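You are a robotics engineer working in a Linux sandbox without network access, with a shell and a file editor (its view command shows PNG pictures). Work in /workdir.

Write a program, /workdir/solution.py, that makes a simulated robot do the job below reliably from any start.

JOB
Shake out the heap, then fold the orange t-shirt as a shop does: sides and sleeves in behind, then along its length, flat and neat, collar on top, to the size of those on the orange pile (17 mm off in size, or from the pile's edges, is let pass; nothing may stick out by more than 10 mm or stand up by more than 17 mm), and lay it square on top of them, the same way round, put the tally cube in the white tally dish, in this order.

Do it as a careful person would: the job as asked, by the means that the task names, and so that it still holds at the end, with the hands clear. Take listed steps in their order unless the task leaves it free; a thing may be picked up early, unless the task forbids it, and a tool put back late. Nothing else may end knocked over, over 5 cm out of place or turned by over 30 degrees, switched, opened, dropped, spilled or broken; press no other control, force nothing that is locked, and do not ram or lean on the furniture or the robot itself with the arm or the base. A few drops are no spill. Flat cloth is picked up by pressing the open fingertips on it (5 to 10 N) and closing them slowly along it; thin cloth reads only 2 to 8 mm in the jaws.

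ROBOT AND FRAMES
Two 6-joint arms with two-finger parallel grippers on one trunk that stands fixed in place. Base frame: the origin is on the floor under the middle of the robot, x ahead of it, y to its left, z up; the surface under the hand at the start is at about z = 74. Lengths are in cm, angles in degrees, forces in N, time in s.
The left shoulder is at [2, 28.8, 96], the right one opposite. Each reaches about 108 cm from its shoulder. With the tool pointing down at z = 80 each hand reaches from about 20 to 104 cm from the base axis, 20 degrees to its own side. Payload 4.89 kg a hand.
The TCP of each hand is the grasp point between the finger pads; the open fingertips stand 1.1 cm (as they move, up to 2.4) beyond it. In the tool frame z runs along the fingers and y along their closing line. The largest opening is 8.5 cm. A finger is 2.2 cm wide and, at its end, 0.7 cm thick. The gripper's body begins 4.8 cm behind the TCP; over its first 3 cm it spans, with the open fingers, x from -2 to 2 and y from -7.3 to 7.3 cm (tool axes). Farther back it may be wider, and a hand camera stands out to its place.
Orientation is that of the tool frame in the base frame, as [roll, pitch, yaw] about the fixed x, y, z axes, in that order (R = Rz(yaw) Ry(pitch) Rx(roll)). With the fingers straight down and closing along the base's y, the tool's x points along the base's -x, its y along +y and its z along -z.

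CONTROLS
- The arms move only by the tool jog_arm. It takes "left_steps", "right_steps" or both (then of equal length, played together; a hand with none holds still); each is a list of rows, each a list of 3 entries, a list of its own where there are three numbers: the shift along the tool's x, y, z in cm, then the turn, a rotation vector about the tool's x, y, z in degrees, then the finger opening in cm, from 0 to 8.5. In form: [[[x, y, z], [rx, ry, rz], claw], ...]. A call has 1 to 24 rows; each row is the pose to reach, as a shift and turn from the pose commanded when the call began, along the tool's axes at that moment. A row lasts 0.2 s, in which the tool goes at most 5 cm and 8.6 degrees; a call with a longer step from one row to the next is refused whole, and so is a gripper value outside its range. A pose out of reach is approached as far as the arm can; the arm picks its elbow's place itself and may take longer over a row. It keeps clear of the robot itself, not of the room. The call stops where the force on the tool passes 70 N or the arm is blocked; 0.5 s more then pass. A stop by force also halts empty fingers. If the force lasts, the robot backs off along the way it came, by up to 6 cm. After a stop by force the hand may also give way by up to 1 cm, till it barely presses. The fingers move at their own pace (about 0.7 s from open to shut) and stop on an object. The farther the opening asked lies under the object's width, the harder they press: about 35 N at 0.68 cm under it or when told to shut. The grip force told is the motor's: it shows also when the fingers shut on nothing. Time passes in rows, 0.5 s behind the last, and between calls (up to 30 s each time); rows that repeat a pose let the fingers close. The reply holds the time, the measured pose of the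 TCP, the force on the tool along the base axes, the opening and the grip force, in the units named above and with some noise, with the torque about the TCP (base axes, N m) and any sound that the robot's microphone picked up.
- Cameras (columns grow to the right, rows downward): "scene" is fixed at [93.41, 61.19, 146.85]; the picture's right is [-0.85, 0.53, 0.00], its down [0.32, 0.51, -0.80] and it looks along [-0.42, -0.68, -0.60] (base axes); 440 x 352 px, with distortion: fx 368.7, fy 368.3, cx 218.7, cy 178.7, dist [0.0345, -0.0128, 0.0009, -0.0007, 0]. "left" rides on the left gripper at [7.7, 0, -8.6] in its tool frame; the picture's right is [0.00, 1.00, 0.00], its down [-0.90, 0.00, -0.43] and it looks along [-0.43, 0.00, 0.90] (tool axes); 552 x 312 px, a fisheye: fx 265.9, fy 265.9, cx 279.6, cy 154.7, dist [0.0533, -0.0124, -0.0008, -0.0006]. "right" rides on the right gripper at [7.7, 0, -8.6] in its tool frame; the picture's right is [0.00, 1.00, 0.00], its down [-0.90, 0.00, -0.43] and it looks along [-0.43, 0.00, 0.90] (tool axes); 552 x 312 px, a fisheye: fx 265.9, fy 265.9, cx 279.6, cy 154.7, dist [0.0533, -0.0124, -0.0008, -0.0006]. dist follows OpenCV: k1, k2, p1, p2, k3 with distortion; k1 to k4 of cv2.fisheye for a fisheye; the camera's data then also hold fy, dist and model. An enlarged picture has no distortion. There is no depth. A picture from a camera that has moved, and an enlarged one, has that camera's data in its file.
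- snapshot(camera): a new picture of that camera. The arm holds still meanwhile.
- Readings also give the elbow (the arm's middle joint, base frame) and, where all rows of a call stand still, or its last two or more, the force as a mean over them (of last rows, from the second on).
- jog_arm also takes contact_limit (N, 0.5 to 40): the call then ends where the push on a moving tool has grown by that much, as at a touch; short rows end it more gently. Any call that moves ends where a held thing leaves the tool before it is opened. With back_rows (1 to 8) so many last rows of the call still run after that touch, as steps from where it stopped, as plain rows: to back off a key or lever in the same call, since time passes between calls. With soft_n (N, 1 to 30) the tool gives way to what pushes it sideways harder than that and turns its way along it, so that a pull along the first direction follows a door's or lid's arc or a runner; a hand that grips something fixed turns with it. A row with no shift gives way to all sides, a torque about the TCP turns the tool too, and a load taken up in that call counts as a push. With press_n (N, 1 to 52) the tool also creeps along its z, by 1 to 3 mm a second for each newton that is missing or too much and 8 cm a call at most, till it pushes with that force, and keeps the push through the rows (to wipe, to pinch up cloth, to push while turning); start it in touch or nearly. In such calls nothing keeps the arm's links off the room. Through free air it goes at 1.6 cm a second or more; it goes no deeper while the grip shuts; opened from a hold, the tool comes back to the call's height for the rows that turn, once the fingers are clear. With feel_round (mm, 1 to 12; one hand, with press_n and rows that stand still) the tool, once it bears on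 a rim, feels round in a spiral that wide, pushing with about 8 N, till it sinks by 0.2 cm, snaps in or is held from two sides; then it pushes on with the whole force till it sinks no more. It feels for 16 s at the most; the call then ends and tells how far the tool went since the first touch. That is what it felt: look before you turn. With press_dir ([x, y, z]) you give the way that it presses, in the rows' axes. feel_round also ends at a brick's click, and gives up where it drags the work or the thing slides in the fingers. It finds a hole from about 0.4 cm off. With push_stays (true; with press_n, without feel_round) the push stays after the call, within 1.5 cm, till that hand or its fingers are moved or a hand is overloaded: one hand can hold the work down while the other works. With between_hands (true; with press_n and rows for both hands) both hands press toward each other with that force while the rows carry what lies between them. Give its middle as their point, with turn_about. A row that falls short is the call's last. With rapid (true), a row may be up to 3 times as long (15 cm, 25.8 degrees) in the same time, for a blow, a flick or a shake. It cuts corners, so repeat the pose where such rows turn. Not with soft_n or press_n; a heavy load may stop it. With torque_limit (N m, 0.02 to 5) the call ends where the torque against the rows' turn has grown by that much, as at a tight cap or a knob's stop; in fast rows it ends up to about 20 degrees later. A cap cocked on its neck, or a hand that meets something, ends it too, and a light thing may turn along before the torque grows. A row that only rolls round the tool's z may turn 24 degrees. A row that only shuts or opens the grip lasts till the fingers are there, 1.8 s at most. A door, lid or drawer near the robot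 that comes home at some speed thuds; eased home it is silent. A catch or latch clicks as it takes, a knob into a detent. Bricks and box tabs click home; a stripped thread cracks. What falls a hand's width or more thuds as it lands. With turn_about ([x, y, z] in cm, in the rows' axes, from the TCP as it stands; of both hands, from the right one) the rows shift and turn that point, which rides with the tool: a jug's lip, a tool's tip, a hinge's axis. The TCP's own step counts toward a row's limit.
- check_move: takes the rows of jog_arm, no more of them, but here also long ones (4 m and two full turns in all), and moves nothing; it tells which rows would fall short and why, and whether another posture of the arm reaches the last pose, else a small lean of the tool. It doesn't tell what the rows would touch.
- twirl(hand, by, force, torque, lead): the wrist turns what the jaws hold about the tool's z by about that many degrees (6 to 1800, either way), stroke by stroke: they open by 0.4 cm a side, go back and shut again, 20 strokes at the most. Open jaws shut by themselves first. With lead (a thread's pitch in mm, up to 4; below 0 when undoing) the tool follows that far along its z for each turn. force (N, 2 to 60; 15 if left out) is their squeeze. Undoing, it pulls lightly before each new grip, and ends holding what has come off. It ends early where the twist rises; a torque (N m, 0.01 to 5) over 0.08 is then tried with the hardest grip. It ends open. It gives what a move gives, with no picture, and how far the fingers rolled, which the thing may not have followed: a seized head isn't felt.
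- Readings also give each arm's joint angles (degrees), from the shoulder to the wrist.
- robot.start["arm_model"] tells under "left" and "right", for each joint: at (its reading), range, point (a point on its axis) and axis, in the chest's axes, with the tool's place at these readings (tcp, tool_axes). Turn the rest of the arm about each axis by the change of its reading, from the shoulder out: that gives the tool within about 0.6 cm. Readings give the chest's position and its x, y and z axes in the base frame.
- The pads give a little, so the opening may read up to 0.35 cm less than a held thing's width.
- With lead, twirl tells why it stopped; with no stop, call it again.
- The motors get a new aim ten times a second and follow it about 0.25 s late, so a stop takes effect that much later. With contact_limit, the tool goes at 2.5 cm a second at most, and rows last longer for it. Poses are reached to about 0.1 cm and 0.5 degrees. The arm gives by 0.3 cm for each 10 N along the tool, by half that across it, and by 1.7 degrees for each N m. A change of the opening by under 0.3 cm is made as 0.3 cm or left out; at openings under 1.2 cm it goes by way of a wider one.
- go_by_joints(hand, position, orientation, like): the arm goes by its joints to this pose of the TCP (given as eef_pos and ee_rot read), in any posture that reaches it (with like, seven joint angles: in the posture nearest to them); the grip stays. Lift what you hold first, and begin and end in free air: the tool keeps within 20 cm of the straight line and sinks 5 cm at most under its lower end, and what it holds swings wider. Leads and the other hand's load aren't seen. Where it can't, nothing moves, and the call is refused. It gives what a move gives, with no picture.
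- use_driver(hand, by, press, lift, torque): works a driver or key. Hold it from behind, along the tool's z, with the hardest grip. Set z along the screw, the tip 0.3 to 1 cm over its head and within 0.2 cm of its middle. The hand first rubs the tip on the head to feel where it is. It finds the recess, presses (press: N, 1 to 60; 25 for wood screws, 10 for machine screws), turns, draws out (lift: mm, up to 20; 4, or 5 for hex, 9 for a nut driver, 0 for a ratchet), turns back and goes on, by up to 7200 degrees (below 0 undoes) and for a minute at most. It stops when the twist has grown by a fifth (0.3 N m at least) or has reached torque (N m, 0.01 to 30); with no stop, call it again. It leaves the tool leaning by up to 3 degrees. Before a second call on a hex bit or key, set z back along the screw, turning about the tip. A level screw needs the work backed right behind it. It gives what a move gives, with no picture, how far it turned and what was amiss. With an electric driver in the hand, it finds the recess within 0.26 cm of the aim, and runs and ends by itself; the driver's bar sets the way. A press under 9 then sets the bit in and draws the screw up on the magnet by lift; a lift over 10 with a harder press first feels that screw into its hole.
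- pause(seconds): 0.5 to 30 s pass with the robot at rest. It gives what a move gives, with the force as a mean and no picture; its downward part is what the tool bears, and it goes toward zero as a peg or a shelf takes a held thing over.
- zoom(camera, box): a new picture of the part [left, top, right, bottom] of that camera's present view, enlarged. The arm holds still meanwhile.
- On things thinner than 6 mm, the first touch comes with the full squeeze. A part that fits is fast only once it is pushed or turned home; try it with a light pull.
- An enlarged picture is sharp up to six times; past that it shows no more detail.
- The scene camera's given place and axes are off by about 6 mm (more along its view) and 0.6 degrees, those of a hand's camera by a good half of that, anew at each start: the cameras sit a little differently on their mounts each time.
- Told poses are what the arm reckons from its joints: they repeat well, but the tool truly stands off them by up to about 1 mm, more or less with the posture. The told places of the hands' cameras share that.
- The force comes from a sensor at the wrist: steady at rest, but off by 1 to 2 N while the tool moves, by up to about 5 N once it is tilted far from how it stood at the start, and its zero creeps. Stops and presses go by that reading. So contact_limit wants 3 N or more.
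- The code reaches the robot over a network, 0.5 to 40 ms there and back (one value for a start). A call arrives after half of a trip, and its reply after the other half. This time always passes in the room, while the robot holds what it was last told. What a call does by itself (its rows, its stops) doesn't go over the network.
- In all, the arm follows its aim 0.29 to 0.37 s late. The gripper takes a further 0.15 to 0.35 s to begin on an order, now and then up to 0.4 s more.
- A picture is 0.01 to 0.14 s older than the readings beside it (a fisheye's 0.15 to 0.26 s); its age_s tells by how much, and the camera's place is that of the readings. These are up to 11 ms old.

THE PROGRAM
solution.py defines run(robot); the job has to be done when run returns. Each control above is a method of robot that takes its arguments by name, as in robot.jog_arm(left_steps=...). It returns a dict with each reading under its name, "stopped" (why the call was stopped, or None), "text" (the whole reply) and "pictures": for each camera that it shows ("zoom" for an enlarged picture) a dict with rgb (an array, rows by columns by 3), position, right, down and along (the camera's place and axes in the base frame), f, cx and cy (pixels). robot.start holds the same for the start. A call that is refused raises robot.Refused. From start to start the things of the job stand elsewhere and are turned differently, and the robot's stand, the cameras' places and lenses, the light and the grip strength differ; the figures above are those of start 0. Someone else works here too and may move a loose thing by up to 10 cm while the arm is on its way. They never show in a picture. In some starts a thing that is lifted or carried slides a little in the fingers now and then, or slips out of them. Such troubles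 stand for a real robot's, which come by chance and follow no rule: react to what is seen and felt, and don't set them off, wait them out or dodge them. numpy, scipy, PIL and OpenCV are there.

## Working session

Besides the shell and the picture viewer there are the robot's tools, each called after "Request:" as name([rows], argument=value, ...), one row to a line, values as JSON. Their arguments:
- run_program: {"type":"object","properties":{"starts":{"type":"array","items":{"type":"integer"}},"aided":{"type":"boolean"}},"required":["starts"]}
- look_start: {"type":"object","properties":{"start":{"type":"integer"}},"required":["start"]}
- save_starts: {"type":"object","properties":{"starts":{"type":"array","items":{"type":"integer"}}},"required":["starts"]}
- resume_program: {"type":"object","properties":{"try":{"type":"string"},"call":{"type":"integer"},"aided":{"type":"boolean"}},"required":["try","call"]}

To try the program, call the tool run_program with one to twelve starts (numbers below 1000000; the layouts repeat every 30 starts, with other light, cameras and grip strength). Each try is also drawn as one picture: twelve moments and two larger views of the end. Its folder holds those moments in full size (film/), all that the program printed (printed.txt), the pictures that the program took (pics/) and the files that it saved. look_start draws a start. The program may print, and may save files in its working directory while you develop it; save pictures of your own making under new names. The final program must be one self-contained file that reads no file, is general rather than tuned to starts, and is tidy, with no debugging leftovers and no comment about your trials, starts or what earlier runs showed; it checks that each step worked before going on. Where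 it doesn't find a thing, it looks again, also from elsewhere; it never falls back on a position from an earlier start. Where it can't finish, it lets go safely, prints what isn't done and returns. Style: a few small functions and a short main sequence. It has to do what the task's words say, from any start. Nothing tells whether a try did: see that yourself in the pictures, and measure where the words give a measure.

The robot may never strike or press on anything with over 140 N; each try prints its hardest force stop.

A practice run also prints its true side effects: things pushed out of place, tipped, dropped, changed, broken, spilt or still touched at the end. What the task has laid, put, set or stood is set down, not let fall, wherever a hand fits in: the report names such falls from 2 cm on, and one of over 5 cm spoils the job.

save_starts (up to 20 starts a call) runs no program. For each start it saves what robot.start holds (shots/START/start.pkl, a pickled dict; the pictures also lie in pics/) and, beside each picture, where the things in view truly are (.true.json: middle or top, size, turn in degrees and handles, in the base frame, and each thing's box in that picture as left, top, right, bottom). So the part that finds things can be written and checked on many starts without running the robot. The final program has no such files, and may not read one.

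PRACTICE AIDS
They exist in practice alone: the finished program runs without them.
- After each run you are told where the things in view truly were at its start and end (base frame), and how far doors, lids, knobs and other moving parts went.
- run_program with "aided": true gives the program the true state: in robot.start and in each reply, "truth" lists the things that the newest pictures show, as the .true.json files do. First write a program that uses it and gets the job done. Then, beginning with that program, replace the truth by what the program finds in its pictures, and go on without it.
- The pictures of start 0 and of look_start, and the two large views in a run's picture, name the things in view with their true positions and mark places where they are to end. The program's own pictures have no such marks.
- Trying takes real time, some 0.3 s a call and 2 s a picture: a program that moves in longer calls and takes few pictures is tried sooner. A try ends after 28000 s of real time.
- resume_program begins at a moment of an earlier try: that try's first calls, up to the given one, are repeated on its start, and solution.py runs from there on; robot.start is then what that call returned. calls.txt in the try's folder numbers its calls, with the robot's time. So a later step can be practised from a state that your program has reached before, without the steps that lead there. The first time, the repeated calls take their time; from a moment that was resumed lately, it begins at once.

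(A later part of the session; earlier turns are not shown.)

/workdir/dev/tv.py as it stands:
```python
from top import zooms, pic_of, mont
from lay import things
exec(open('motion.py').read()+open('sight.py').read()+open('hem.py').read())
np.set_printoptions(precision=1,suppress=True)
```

Request:
run_program(starts=[2046,2047,2048,2049,2050,2051,2052,2053,2054,2055,2056,2057])

```text
start 2046: the program ran to its end; ended at 334 s after 156 calls; force stops 0; side effects: none; picture: runs/054_start2046/film.png
truly, at the start (base frame, cm): orange t-shirt middle [44.2, 8.8, 77.2], its own corners (two of the hem, then the upper outer ends) [[52.1, 9.0, 74.1], [44.8, 8.4, 74.1], [39.6, 18.8, 74.1], [49.4, 0.9, 74.1]], the middle of its top edge [35.9, 11.3, 74.5], 20% lying open; tally cube middle [34.6, 43.8, 75.2], turned 89.0 degrees; white tally dish top [59.1, -50.0, 74.3], turned -1.0 degrees; folded orange t-shirt middle [41.3, -29.3, 77.1], turned -70.0 degrees; folded orange t-shirt middle [42.2, -28.3, 75.0], turned -73.0 degrees
truly, at the end (base frame, cm): orange t-shirt middle [39.9, -30.2, 79.4], its own corners (two of the hem, then the upper outer ends) [[45.7, -22.3, 78.7], [49.0, -32.2, 78.6], [44.2, -34.0, 79.9], [39.4, -26.8, 78.7]], the middle of its top edge [51.4, -26.9, 78.3], 29% lying open; tally cube middle [58.8, -50.1, 75.9], turned 90.0 degrees; white tally dish top [59.1, -50.1, 74.3], turned -1.0 degrees; white tally dish middle [59.1, -50.1, 75.7], turned -1.0 degrees; folded orange t-shirt middle [40.8, -29.5, 77.1], turned -72.0 degrees; folded orange t-shirt middle [41.7, -28.8, 75.0], turned -74.0 degrees

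start 2047: the program ran to its end; ended at 310 s after 142 calls; force stops 0; side effects: none; picture: runs/054_start2047/film.png
truly, at the start (base frame, cm): orange t-shirt middle [54.4, 17.3, 77.2], its own corners (two of the hem, then the upper outer ends) [[61.9, 14.8, 74.1], [54.9, 16.7, 74.1], [53.5, 28.4, 74.1], [56.6, 8.2, 74.1]], the middle of its top edge [47.5, 22.6, 74.5], 21% lying open; tally cube middle [40.0, 50.3, 75.2], turned 101.0 degrees; white tally dish top [66.4, -46.1, 74.3], turned 8.0 degrees; folded orange t-shirt middle [46.6, -26.0, 77.1], turned -98.0 degrees; folded orange t-shirt middle [47.6, -26.3, 75.0], turned -100.0 degrees; white tally dish middle [66.4, -46.1, 75.7], turned 8.0 degrees
truly, at the end (base frame, cm): orange t-shirt middle [45.1, -25.6, 79.5], its own corners (two of the hem, then the upper outer ends) [[53.1, -22.3, 78.7], [51.5, -31.2, 78.7], [47.5, -31.5, 80.0], [46.3, -21.3, 79.7]], the middle of its top edge [57.4, -27.1, 78.3], 29% lying open; tally cube middle [66.4, -46.2, 75.9], turned 102.0 degrees; white tally dish top [66.5, -46.1, 74.3], turned 8.0 degrees; white tally dish middle [66.5, -46.1, 75.7], turned 8.0 degrees; folded orange t-shirt middle [46.6, -25.9, 77.1], turned -98.0 degrees; folded orange t-shirt middle [47.6, -26.3, 75.0], turned -100.0 degrees

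start 2048: the program ran to its end; ended at 370 s after 162 calls; force stops 0; side effects: none; picture: runs/054_start2048/film.png
truly, at the start (base frame, cm): orange t-shirt middle [67.3, 43.8, 77.2], its own corners (two of the hem, then the upper outer ends) [[75.1, 45.5, 74.1], [68.1, 43.6, 74.1], [61.0, 52.9, 74.1], [73.9, 37.1, 74.1]], the middle of its top edge [58.7, 44.8, 74.5], 21% lying open; tally cube middle [53.9, 70.8, 75.2], turned 94.0 degrees; white tally dish top [80.0, -14.7, 74.3], turned -29.0 degrees; folded orange t-shirt middle [56.6, 1.0, 77.1], turned -97.0 degrees; folded orange t-shirt middle [57.6, 0.6, 75.0], turned -99.0 degrees
truly, at the end (base frame, cm): orange t-shirt middle [54.9, 2.0, 79.5], its own corners (two of the hem, then the upper outer ends) [[62.5, 4.9, 78.6], [62.0, -2.5, 78.6], [56.9, -3.5, 79.3], [56.5, 4.8, 80.0]], the middle of its top edge [67.5, 0.5, 78.3], 29% lying open; tally cube middle [79.8, -14.8, 75.9], turned 90.0 degrees; white tally dish top [80.0, -14.7, 74.3], turned -29.0 degrees; white tally dish middle [80.0, -14.7, 75.7], turned -29.0 degrees; folded orange t-shirt middle [56.4, 1.8, 77.1], turned -94.0 degrees; folded orange t-shirt middle [57.3, 1.5, 75.0], turned -96.0 degrees

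start 2049: the program ran to its end; ended at 333 s after 156 calls; force stops 0; side effects: none; picture: runs/054_start2049/film.png
truly, at the start (base frame, cm): orange t-shirt middle [60.3, 12.9, 77.2], its own corners (two of the hem, then the upper outer ends) [[68.2, 11.9, 74.1], [60.9, 12.4, 74.1], [57.4, 23.6, 74.1], [64.2, 4.3, 74.1]], the middle of its top edge [52.6, 16.8, 74.5], 21% lying open; tally cube middle [52.4, 50.4, 75.2], turned 69.0 degrees; white tally dish top [76.1, -46.5, 74.3], turned -3.0 degrees; folded orange t-shirt middle [57.3, -25.0, 77.1], turned -105.0 degrees; folded orange t-shirt middle [58.3, -24.9, 75.0], turned -108.0 degrees; white tally dish middle [76.1, -46.5, 75.7], turned -3.0 degrees
truly, at the end (base frame, cm): orange t-shirt middle [56.4, -25.3, 79.4], its own corners (two of the hem, then the upper outer ends) [[66.2, -22.7, 78.5], [62.2, -32.5, 79.4], [57.0, -30.9, 79.8], [60.2, -22.3, 79.3]], the middle of its top edge [67.9, -30.0, 78.2], 29% lying open; tally cube middle [76.0, -46.2, 75.9], turned 68.0 degrees; white tally dish top [76.1, -46.5, 74.3], turned -3.0 degrees; white tally dish middle [76.1, -46.5, 75.7], turned -3.0 degrees; folded orange t-shirt middle [57.3, -25.0, 77.1], turned -105.0 degrees; folded orange t-shirt middle [58.3, -24.9, 75.0], turned -108.0 degrees

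start 2050: the program ran to its end; ended at 374 s after 173 calls; force stops 0; side effects: none; picture: runs/054_start2050/film.png
truly, at the start (base frame, cm): orange t-shirt middle [70.5, -6.0, 77.2], its own corners (two of the hem, then the upper outer ends) [[77.5, -2.4, 74.1], [71.3, -6.1, 74.1], [62.0, 0.9, 74.1], [78.7, -10.8, 74.1]], the middle of its top edge [62.0, -7.4, 74.5], 20% lying open; tally cube middle [60.5, 30.6, 75.2], turned 66.0 degrees; white tally dish top [88.0, -58.9, 74.3], turned -1.0 degrees; folded orange t-shirt middle [64.0, -48.0, 77.1], turned -95.0 degrees; folded orange t-shirt middle [65.0, -48.2, 75.0], turned -98.0 degrees
truly, at the end (base frame, cm): orange t-shirt middle [62.3, -47.7, 79.5], its own corners (two of the hem, then the upper outer ends) [[70.9, -42.7, 78.6], [68.7, -53.2, 79.1], [65.3, -52.9, 79.4], [63.7, -44.6, 79.6]], the middle of its top edge [74.4, -49.6, 78.3], 29% lying open; tally cube middle [87.9, -59.0, 75.9], turned 45.0 degrees; white tally dish top [88.0, -58.9, 74.3], turned -1.0 degrees; white tally dish middle [88.0, -58.9, 75.7], turned -1.0 degrees; folded orange t-shirt middle [63.6, -47.9, 77.1], turned -97.0 degrees; folded orange t-shirt middle [64.4, -48.4, 75.0], turned -98.0 degrees

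start 2051: the program ran to its end; ended at 318 s after 143 calls; force stops 0; side effects: none; picture: runs/054_start2051/film.png
truly, at the start (base frame, cm): orange t-shirt middle [65.7, -1.8, 77.2], its own corners (two of the hem, then the upper outer ends) [[73.6, -1.3, 74.1], [66.4, -2.2, 74.1], [60.7, 8.0, 74.1], [71.2, -9.5, 74.1]], the middle of its top edge [57.3, 0.4, 74.5], 20% lying open; tally cube middle [59.8, 30.4, 75.2], turned 96.0 degrees; white tally dish top [78.1, -62.3, 74.3], turned 13.0 degrees; folded orange t-shirt middle [56.2, -41.7, 77.1], turned -74.0 degrees; folded orange t-shirt middle [57.1, -40.5, 75.0], turned -76.0 degrees; white tally dish middle [78.1, -62.3, 75.7], turned 13.0 degrees
truly, at the end (base frame, cm): orange t-shirt middle [54.9, -42.2, 79.6], its own corners (two of the hem, then the upper outer ends) [[63.0, -36.4, 79.1], [61.6, -43.3, 78.9], [57.2, -45.4, 79.6], [54.2, -38.1, 79.1]], the middle of its top edge [66.0, -38.4, 78.3], 29% lying open; tally cube middle [77.8, -62.4, 75.9], turned 90.0 degrees; white tally dish top [78.1, -62.3, 74.3], turned 13.0 degrees; white tally dish middle [78.1, -62.3, 75.7], turned 13.0 degrees; folded orange t-shirt middle [56.2, -41.7, 77.1], turned -74.0 degrees; folded orange t-shirt middle [57.1, -40.5, 75.0], turned -76.0 degrees

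start 2052: the program ran to its end; ended at 362 s after 167 calls; force stops 0; side effects: none; picture: runs/054_start2052/film.png
truly, at the start (base frame, cm): orange t-shirt middle [61.1, 6.7, 77.2], its own corners (two of the hem, then the upper outer ends) [[68.9, 5.2, 74.1], [61.6, 6.1, 74.1], [58.7, 17.4, 74.1], [64.6, -2.1, 74.1]], the middle of its top edge [53.5, 10.9, 74.5], 21% lying open; tally cube middle [60.4, 38.4, 75.2], turned 113.0 degrees; white tally dish top [88.5, -58.4, 74.3], turned 16.0 degrees; folded orange t-shirt middle [62.8, -41.7, 77.1], turned -98.0 degrees; folded orange t-shirt middle [63.8, -42.0, 75.0], turned -101.0 degrees
truly, at the end (base frame, cm): orange t-shirt middle [60.4, -41.4, 79.4], its own corners (two of the hem, then the upper outer ends) [[70.2, -40.0, 79.2], [67.9, -46.7, 78.5], [63.4, -48.2, 79.5], [60.8, -39.8, 79.3]], the middle of its top edge [72.1, -43.0, 78.3], 28% lying open; tally cube middle [88.3, -58.3, 75.9], turned 116.0 degrees; white tally dish top [88.5, -58.4, 74.3], turned 16.0 degrees; white tally dish middle [88.5, -58.4, 75.7], turned 16.0 degrees; folded orange t-shirt middle [62.2, -41.4, 77.1], turned -99.0 degrees; folded orange t-shirt middle [63.1, -42.1, 75.0], turned -101.0 degrees

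start 2053: the program ran to its end; ended at 325 s after 154 calls; force stops 0; side effects: child tee pile was pushed out of place; picture: runs/054_start2053/film.png
truly, at the start (base frame, cm): orange t-shirt middle [70.1, 59.1, 77.2], its own corners (two of the hem, then the upper outer ends) [[77.9, 57.6, 74.1], [70.7, 58.5, 74.1], [67.7, 69.8, 74.1], [73.6, 50.3, 74.1]], the middle of its top edge [62.5, 63.2, 74.5], 21% lying open; tally cube middle [64.1, 88.2, 75.2], turned 99.0 degrees; white tally dish top [84.1, -9.0, 74.3], turned 17.0 degrees; folded orange t-shirt middle [71.6, 12.3, 77.1], turned -90.0 degrees; folded orange t-shirt middle [72.6, 12.6, 75.0], turned -93.0 degrees; white tally dish middle [84.1, -9.0, 75.7], turned 17.0 degrees
truly, at the end (base frame, cm): orange t-shirt middle [80.0, 27.4, 75.3], its own corners (two of the hem, then the upper outer ends) [[74.6, 13.4, 74.2], [75.9, 11.1, 74.7], [72.2, 27.1, 75.2], [71.1, 33.7, 74.8]], the middle of its top edge [82.3, 41.3, 74.9], 37% lying open; tally cube middle [64.1, 88.2, 75.2], turned 99.0 degrees; white tally dish top [84.1, -9.0, 74.3], turned 17.0 degrees
Starting again: the fingers did not catch the cloth
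Starting again: the hem does not lie open
Not done: folding the shirt and laying it on the pile (the hem does not lie open)
Not done: pushing the pile back to its place (could not find the pile)
Not done: putting the cube in the dish

start 2054: the program ran to its end; ended at 304 s after 144 calls; force stops 0; side effects: none; picture: runs/054_start2054/film.png
truly, at the start (base frame, cm): orange t-shirt middle [69.5, 13.1, 77.2], its own corners (two of the hem, then the upper outer ends) [[77.4, 13.5, 74.1], [70.2, 12.7, 74.1], [64.6, 23.0, 74.1], [74.9, 5.3, 74.1]], the middle of its top edge [61.1, 15.4, 74.5], 21% lying open; tally cube middle [63.7, 39.5, 75.2], turned 99.0 degrees; white tally dish top [83.9, -59.3, 74.3], turned 3.0 degrees; folded orange t-shirt middle [60.2, -38.9, 77.1], turned -95.0 degrees; folded orange t-shirt middle [61.2, -39.1, 75.0], turned -98.0 degrees
truly, at the end (base frame, cm): orange t-shirt middle [59.1, -38.9, 79.4], its own corners (two of the hem, then the upper outer ends) [[68.3, -34.8, 78.6], [65.8, -44.7, 79.2], [64.0, -43.7, 79.0], [59.8, -35.3, 79.5]], the middle of its top edge [71.0, -39.7, 78.3], 29% lying open; tally cube middle [83.7, -59.4, 75.9], turned 100.0 degrees; white tally dish top [83.9, -59.3, 74.3], turned 3.0 degrees; white tally dish middle [83.9, -59.3, 75.7], turned 3.0 degrees; folded orange t-shirt middle [60.2, -38.9, 77.1], turned -95.0 degrees

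start 2055: the program ran to its end; ended at 342 s after 157 calls; force stops 0; side effects: none; picture: runs/054_start2055/film.png
truly, at the start (base frame, cm): orange t-shirt middle [68.3, 1.6, 77.2], its own corners (two of the hem, then the upper outer ends) [[76.0, -0.4, 74.1], [68.8, 1.1, 74.1], [66.7, 12.6, 74.1], [71.1, -7.4, 74.1]], the middle of its top edge [61.1, 6.4, 74.5], 21% lying open; tally cube middle [59.0, 30.0, 75.2], turned 55.0 degrees; white tally dish top [87.8, -67.9, 74.3], turned 1.0 degrees; folded orange t-shirt middle [68.0, -46.9, 77.1], turned -81.0 degrees; folded orange t-shirt middle [69.1, -45.8, 75.0], turned -83.0 degrees
truly, at the end (base frame, cm): orange t-shirt middle [66.1, -47.4, 79.4], its own corners (two of the hem, then the upper outer ends) [[72.2, -42.1, 78.6], [74.0, -49.3, 78.6], [73.1, -52.9, 79.5], [66.9, -43.4, 79.3]], the middle of its top edge [78.7, -45.5, 78.3], 30% lying open; tally cube middle [87.8, -67.8, 75.9], turned 56.0 degrees; white tally dish top [87.8, -67.9, 74.3], turned 1.0 degrees; white tally dish middle [87.8, -67.9, 75.7], turned 1.0 degrees; folded orange t-shirt middle [67.4, -46.9, 77.1], turned -82.0 degrees; folded orange t-shirt middle [68.5, -46.1, 75.0], turned -84.0 degrees

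start 2056: the program ran to its end; ended at 415 s after 194 calls; force stops 0; side effects: none; picture: runs/054_start2056/film.png
truly, at the start (base frame, cm): orange t-shirt middle [66.3, 13.0, 77.2], its own corners (two of the hem, then the upper outer ends) [[74.1, 14.1, 74.1], [67.0, 12.7, 74.1], [60.6, 22.5, 74.1], [72.3, 5.8, 74.1]], the middle of its top edge [57.8, 14.7, 74.5], 20% lying open; tally cube middle [70.3, 40.0, 75.2], turned 108.0 degrees; white tally dish top [90.1, -51.1, 74.3], turned -10.0 degrees; folded orange t-shirt middle [72.1, -30.6, 77.1], turned -84.0 degrees; folded orange t-shirt middle [73.2, -29.7, 75.0], turned -86.0 degrees
truly, at the end (base frame, cm): orange t-shirt middle [71.7, -31.1, 79.4], its own corners (two of the hem, then the upper outer ends) [[79.5, -25.7, 78.7], [79.4, -36.2, 79.4], [75.4, -36.0, 79.5], [72.1, -28.4, 79.5]], the middle of its top edge [83.9, -31.4, 78.0], 28% lying open; tally cube middle [90.0, -51.4, 75.9], turned 112.0 degrees; white tally dish top [90.1, -51.1, 74.3], turned -10.0 degrees; white tally dish middle [90.1, -51.1, 75.7], turned -10.0 degrees; folded orange t-shirt middle [72.1, -30.6, 77.1], turned -84.0 degrees; folded orange t-shirt middle [73.2, -29.7, 75.0], turned -86.0 degrees

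start 2057: the program ran to its end; ended at 382 s after 171 calls; force stops 0; side effects: none; picture: runs/054_start2057/film.png
truly, at the start (base frame, cm): orange t-shirt middle [54.7, 37.4, 77.2], its own corners (two of the hem, then the upper outer ends) [[61.7, 41.1, 74.1], [55.5, 37.4, 74.1], [46.1, 44.4, 74.1], [62.9, 32.7, 74.1]], the middle of its top edge [46.2, 36.0, 74.5], 20% lying open; tally cube middle [44.6, 62.0, 75.2], turned 68.0 degrees; white tally dish top [72.2, -32.9, 74.3], turned -17.0 degrees; folded orange t-shirt middle [58.0, -11.1, 77.1], turned -110.0 degrees; folded orange t-shirt middle [58.9, -10.8, 75.0], turned -113.0 degrees
truly, at the end (base frame, cm): orange t-shirt middle [56.7, -10.9, 79.4], its own corners (two of the hem, then the upper outer ends) [[66.6, -8.4, 78.6], [61.8, -17.1, 78.8], [57.6, -17.3, 79.4], [60.8, -8.1, 79.3]], the middle of its top edge [67.9, -16.7, 78.3], 30% lying open; tally cube middle [72.0, -33.1, 75.9], turned 68.0 degrees; white tally dish top [72.2, -32.9, 74.3], turned -17.0 degrees; white tally dish middle [72.2, -32.9, 75.7], turned -17.0 degrees; folded orange t-shirt middle [58.0, -11.1, 77.1], turned -110.0 degrees; folded orange t-shirt middle [58.9, -10.8, 75.0], turned -113.0 degrees
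```

```bash
cd /workdir/dev && cmp ../solution.py final_v5.py && echo same; python3 un.py 054; python3 st.py 054
```

```text
same
/054_start2046 size 23.4 x 18.9  off -0.1 -0.2  turn 0.6  u -11.9..11.8 n -10.3..9.7  out 0.7 tucks 0
/054_start2047 size 23.6 x 18.1  off 0.0 0.0  turn 1.1  u -11.9..12.1 n -9.5..9.6  out 0.5 tucks 0
/054_start2048 size 24.0 x 17.7  off -0.2 -0.2  turn -0.9  u -12.3..12.1 n -9.5..9.0  out 0.4 tucks 0
/054_start2049 size 23.4 x 18.2  off 0.2 -0.6  turn -2.0  u -11.7..12.3 n -10.2..8.7  out 0.5 tucks 1
/054_start2050 size 23.6 x 18.6  off -0.0 0.0  turn -1.2  u -11.9..11.8 n -9.7..9.6  out 0.4 tucks 0
/054_start2051 size 23.3 x 18.5  off -0.1 -0.1  turn -0.0  u -11.9..11.7 n -9.9..9.5  out 0.6 tucks 0
/054_start2052 size 23.3 x 18.6  off -0.4 0.2  turn -1.0  u -12.2..11.5 n -9.7..9.6  out 0.5 tucks 0
/workdir/runs/054_start2053 no stack seen
/054_start2054 size 24.0 x 18.7  off 0.3 -0.3  turn -0.2  u -11.8..12.4 n -10.1..9.6  out 0.5 tucks 0
/054_start2055 size 23.8 x 18.2  off 0.0 -0.3  turn 0.4  u -12.0..12.1 n -9.9..9.0  out 0.5 tucks 0
/054_start2056 size 22.7 x 18.2  off 0.4 -0.7  turn -2.2  u -11.1..12.1 n -10.2..8.7  out 0.4 tucks 2
/054_start2057 size 23.0 x 18.0  off -0.1 -0.6  turn -2.8  u -11.7..11.9 n -10.1..8.8  out 0.4 tucks 2
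054_start2046 pile 21.7x17.6 strip 43.6x17.7 packet 22.0x17.8 out 0.2 turned 21.4x17.5 out 0.2 top 23.4x19.0 out 0.6  
054_start2047 pile 21.2x17.3 strip 44.6x18.0 packet 23.1x18.0 out 0.2 turned 22.6x17.7 out 0.2 top 23.6x18.2 out 0.5  
054_start2048 pile 20.9x17.1 strip 43.4x17.1 packet 21.8x17.0 out 0.3 turned 21.5x17.1 out 0.3 top 24.1x17.7 out 0.4  
054_start2049 pile 21.3x17.3 strip 44.0x17.7 packet 22.2x18.1 out 0.3 turned 21.9x17.6 out 0.2 top 23.3x18.3 out 0.5  
054_start2050 pile 21.4x17.4 strip 44.2x18.1 packet 21.9x17.9 out 0.3 turned 22.2x17.7 out 0.4 top 23.6x18.6 out 0.4  
054_start2051 pile 21.4x17.5 strip 44.5x18.3 packet 22.4x18.4 out 0.2 turned 21.8x18.0 out 0.2 top 23.3x18.6 out 0.5  
054_start2052 pile 21.3x17.4 strip 44.2x18.3 packet 21.3x18.3 out 0.2 turned 21.4x18.2 out 0.4 top 23.3x18.6 out 0.5  
/workdir/runs/054_start2053 -
054_start2054 pile 21.7x17.7 strip 44.6x18.3 packet 22.0x18.3 out 0.2 turned 21.8x17.7 out 0.2 top 24.0x18.6 out 0.6  
054_start2055 pile 21.4x17.4 strip 44.1x18.6 packet 22.2x18.2 out 0.4 turned 22.0x17.5 out 0.7 top 23.8x18.2 out 0.5  
054_start2056 pile 21.0x17.1 strip 44.2x17.9 packet 21.7x18.3 out 0.2 turned 21.2x17.9 out 0.3 top 22.7x18.3 out 0.6  
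054_start2057 pile 20.9x17.0 strip 44.3x17.6 packet 22.2x18.0 out 0.8 turned 21.7x17.7 out 0.2 top 23.0x18.3 out 0.4  
```

```bash
cd /workdir; ls runs/054_start2053; cat runs/054_start2053/printed.txt; cat runs/054_start2053/calls.txt | cut -c1-200 | head -300
```

```text
calls.txt
film
film.png
pics
printed.txt
solution.py
Starting again: the fingers did not catch the cloth
Starting again: the hem does not lie open
Not done: folding the shirt and laying it on the pile (the hem does not lie open)
Not done: pushing the pile back to its place (could not find the pile)
Not done: putting the cube in the dish
1 3.9 s jog_arm
2 3.9 s zoom
3 4.0 s zoom
4 10.1 s jog_arm
5 11.2 s jog_arm
6 11.2 s zoom
7 16.8 s jog_arm
8 17.9 s jog_arm
9 17.9 s zoom
10 20.4 s jog_arm
11 20.4 s zoom
12 26.9 s jog_arm
13 28.6 s jog_arm
14 28.6 s zoom
15 34.1 s jog_arm
16 35.6 s jog_arm
17 35.6 s zoom
18 39.1 s jog_arm
19 39.1 s zoom
20 44.7 s jog_arm
21 46.2 s jog_arm
22 46.2 s zoom
23 52.7 s jog_arm
24 54.2 s jog_arm
25 57.5 s jog_arm
26 59.0 s jog_arm
27 64.5 s jog_arm
28 65.9 s jog_arm
29 66.0 s zoom
30 70.6 s jog_arm
31 74.5 s jog_arm
32 75.9 s jog_arm
33 80.2 s jog_arm
34 80.3 s zoom
35 85.1 s jog_arm
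36 85.2 s zoom
37 88.2 s jog_arm
38 89.7 s jog_arm
39 90.8 s jog_arm
40 93.2 s jog_arm
41 96.1 s jog_arm
42 97.7 s jog_arm
43 98.9 s jog_arm
44 101.8 s jog_arm
45 101.8 s zoom
46 105.4 s jog_arm
47 105.5 s zoom
48 105.5 s zoom
49 106.8 s jog_arm
50 107.9 s jog_arm
51 114.6 s jog_arm
52 119.4 s jog_arm
53 122.0 s jog_arm
54 123.9 s jog_arm
55 128.0 s jog_arm
56 129.6 s jog_arm
57 130.8 s jog_arm
58 136.3 s jog_arm
59 136.3 s zoom
60 140.1 s jog_arm
61 141.1 s jog_arm
62 143.0 s jog_arm
63 147.5 s jog_arm
64 151.8 s jog_arm
65 153.4 s jog_arm
66 154.7 s jog_arm
67 159.8 s jog_arm
68 159.8 s zoom
69 163.6 s jog_arm
70 164.7 s jog_arm
71 166.5 s jog_arm
72 169.3 s jog_arm
73 170.8 s jog_arm
74 172.1 s jog_arm
75 173.6 s jog_arm
76 174.9 s jog_arm
77 179.2 s jog_arm
78 179.2 s zoom
79 182.3 s jog_arm
80 183.4 s jog_arm
81 185.3 s jog_arm
82 188.0 s jog_arm
83 189.5 s jog_arm
84 190.8 s jog_arm
85 192.3 s jog_arm
86 193.8 s jog_arm
87 199.1 s jog_arm
88 199.1 s zoom
89 202.7 s jog_arm
90 203.7 s jog_arm
91 205.6 s jog_arm
92 207.1 s jog_arm
93 208.6 s jog_arm
94 209.7 s jog_arm
95 211.6 s jog_arm
96 213.1 s jog_arm
97 214.6 s jog_arm
98 215.6 s jog_arm
99 217.5 s jog_arm
100 219.0 s jog_arm
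101 219.8 s jog_arm
102 221.3 s jog_arm
103 222.5 s jog_arm
104 228.1 s jog_arm
105 228.9 s jog_arm
106 228.9 s zoom
107 234.2 s jog_arm
108 234.2 s zoom
109 234.2 s zoom
110 235.5 s jog_arm
111 236.6 s jog_arm
112 239.7 s jog_arm
113 245.2 s jog_arm
114 247.5 s jog_arm
115 248.7 s jog_arm
116 250.6 s jog_arm
117 254.7 s jog_arm
118 256.2 s jog_arm
119 258.4 s jog_arm
120 264.8 s jog_arm
121 264.9 s zoom
122 267.1 s jog_arm
123 267.1 s zoom
124 270.4 s jog_arm
125 270.4 s zoom
126 270.4 s zoom
127 271.7 s jog_arm
128 272.8 s jog_arm
129 276.1 s jog_arm
130 281.0 s jog_arm
131 282.3 s jog_arm
132 284.2 s jog_arm
133 288.3 s jog_arm
134 289.8 s jog_arm
135 291.1 s jog_arm
136 296.6 s jog_arm
137 296.6 s zoom
138 298.7 s jog_arm
139 298.7 s zoom
140 303.7 s jog_arm
141 308.2 s jog_arm
142 309.6 s jog_arm
143 313.9 s jog_arm
144 314.0 s zoom
145 317.0 s jog_arm
146 317.0 s zoom
147 317.0 s zoom
148 320.1 s jog_arm
149 320.1 s zoom
150 320.2 s zoom
151 323.8 s jog_arm
152 323.8 s zoom
153 323.9 s zoom
154 325.2 s jog_arm
```

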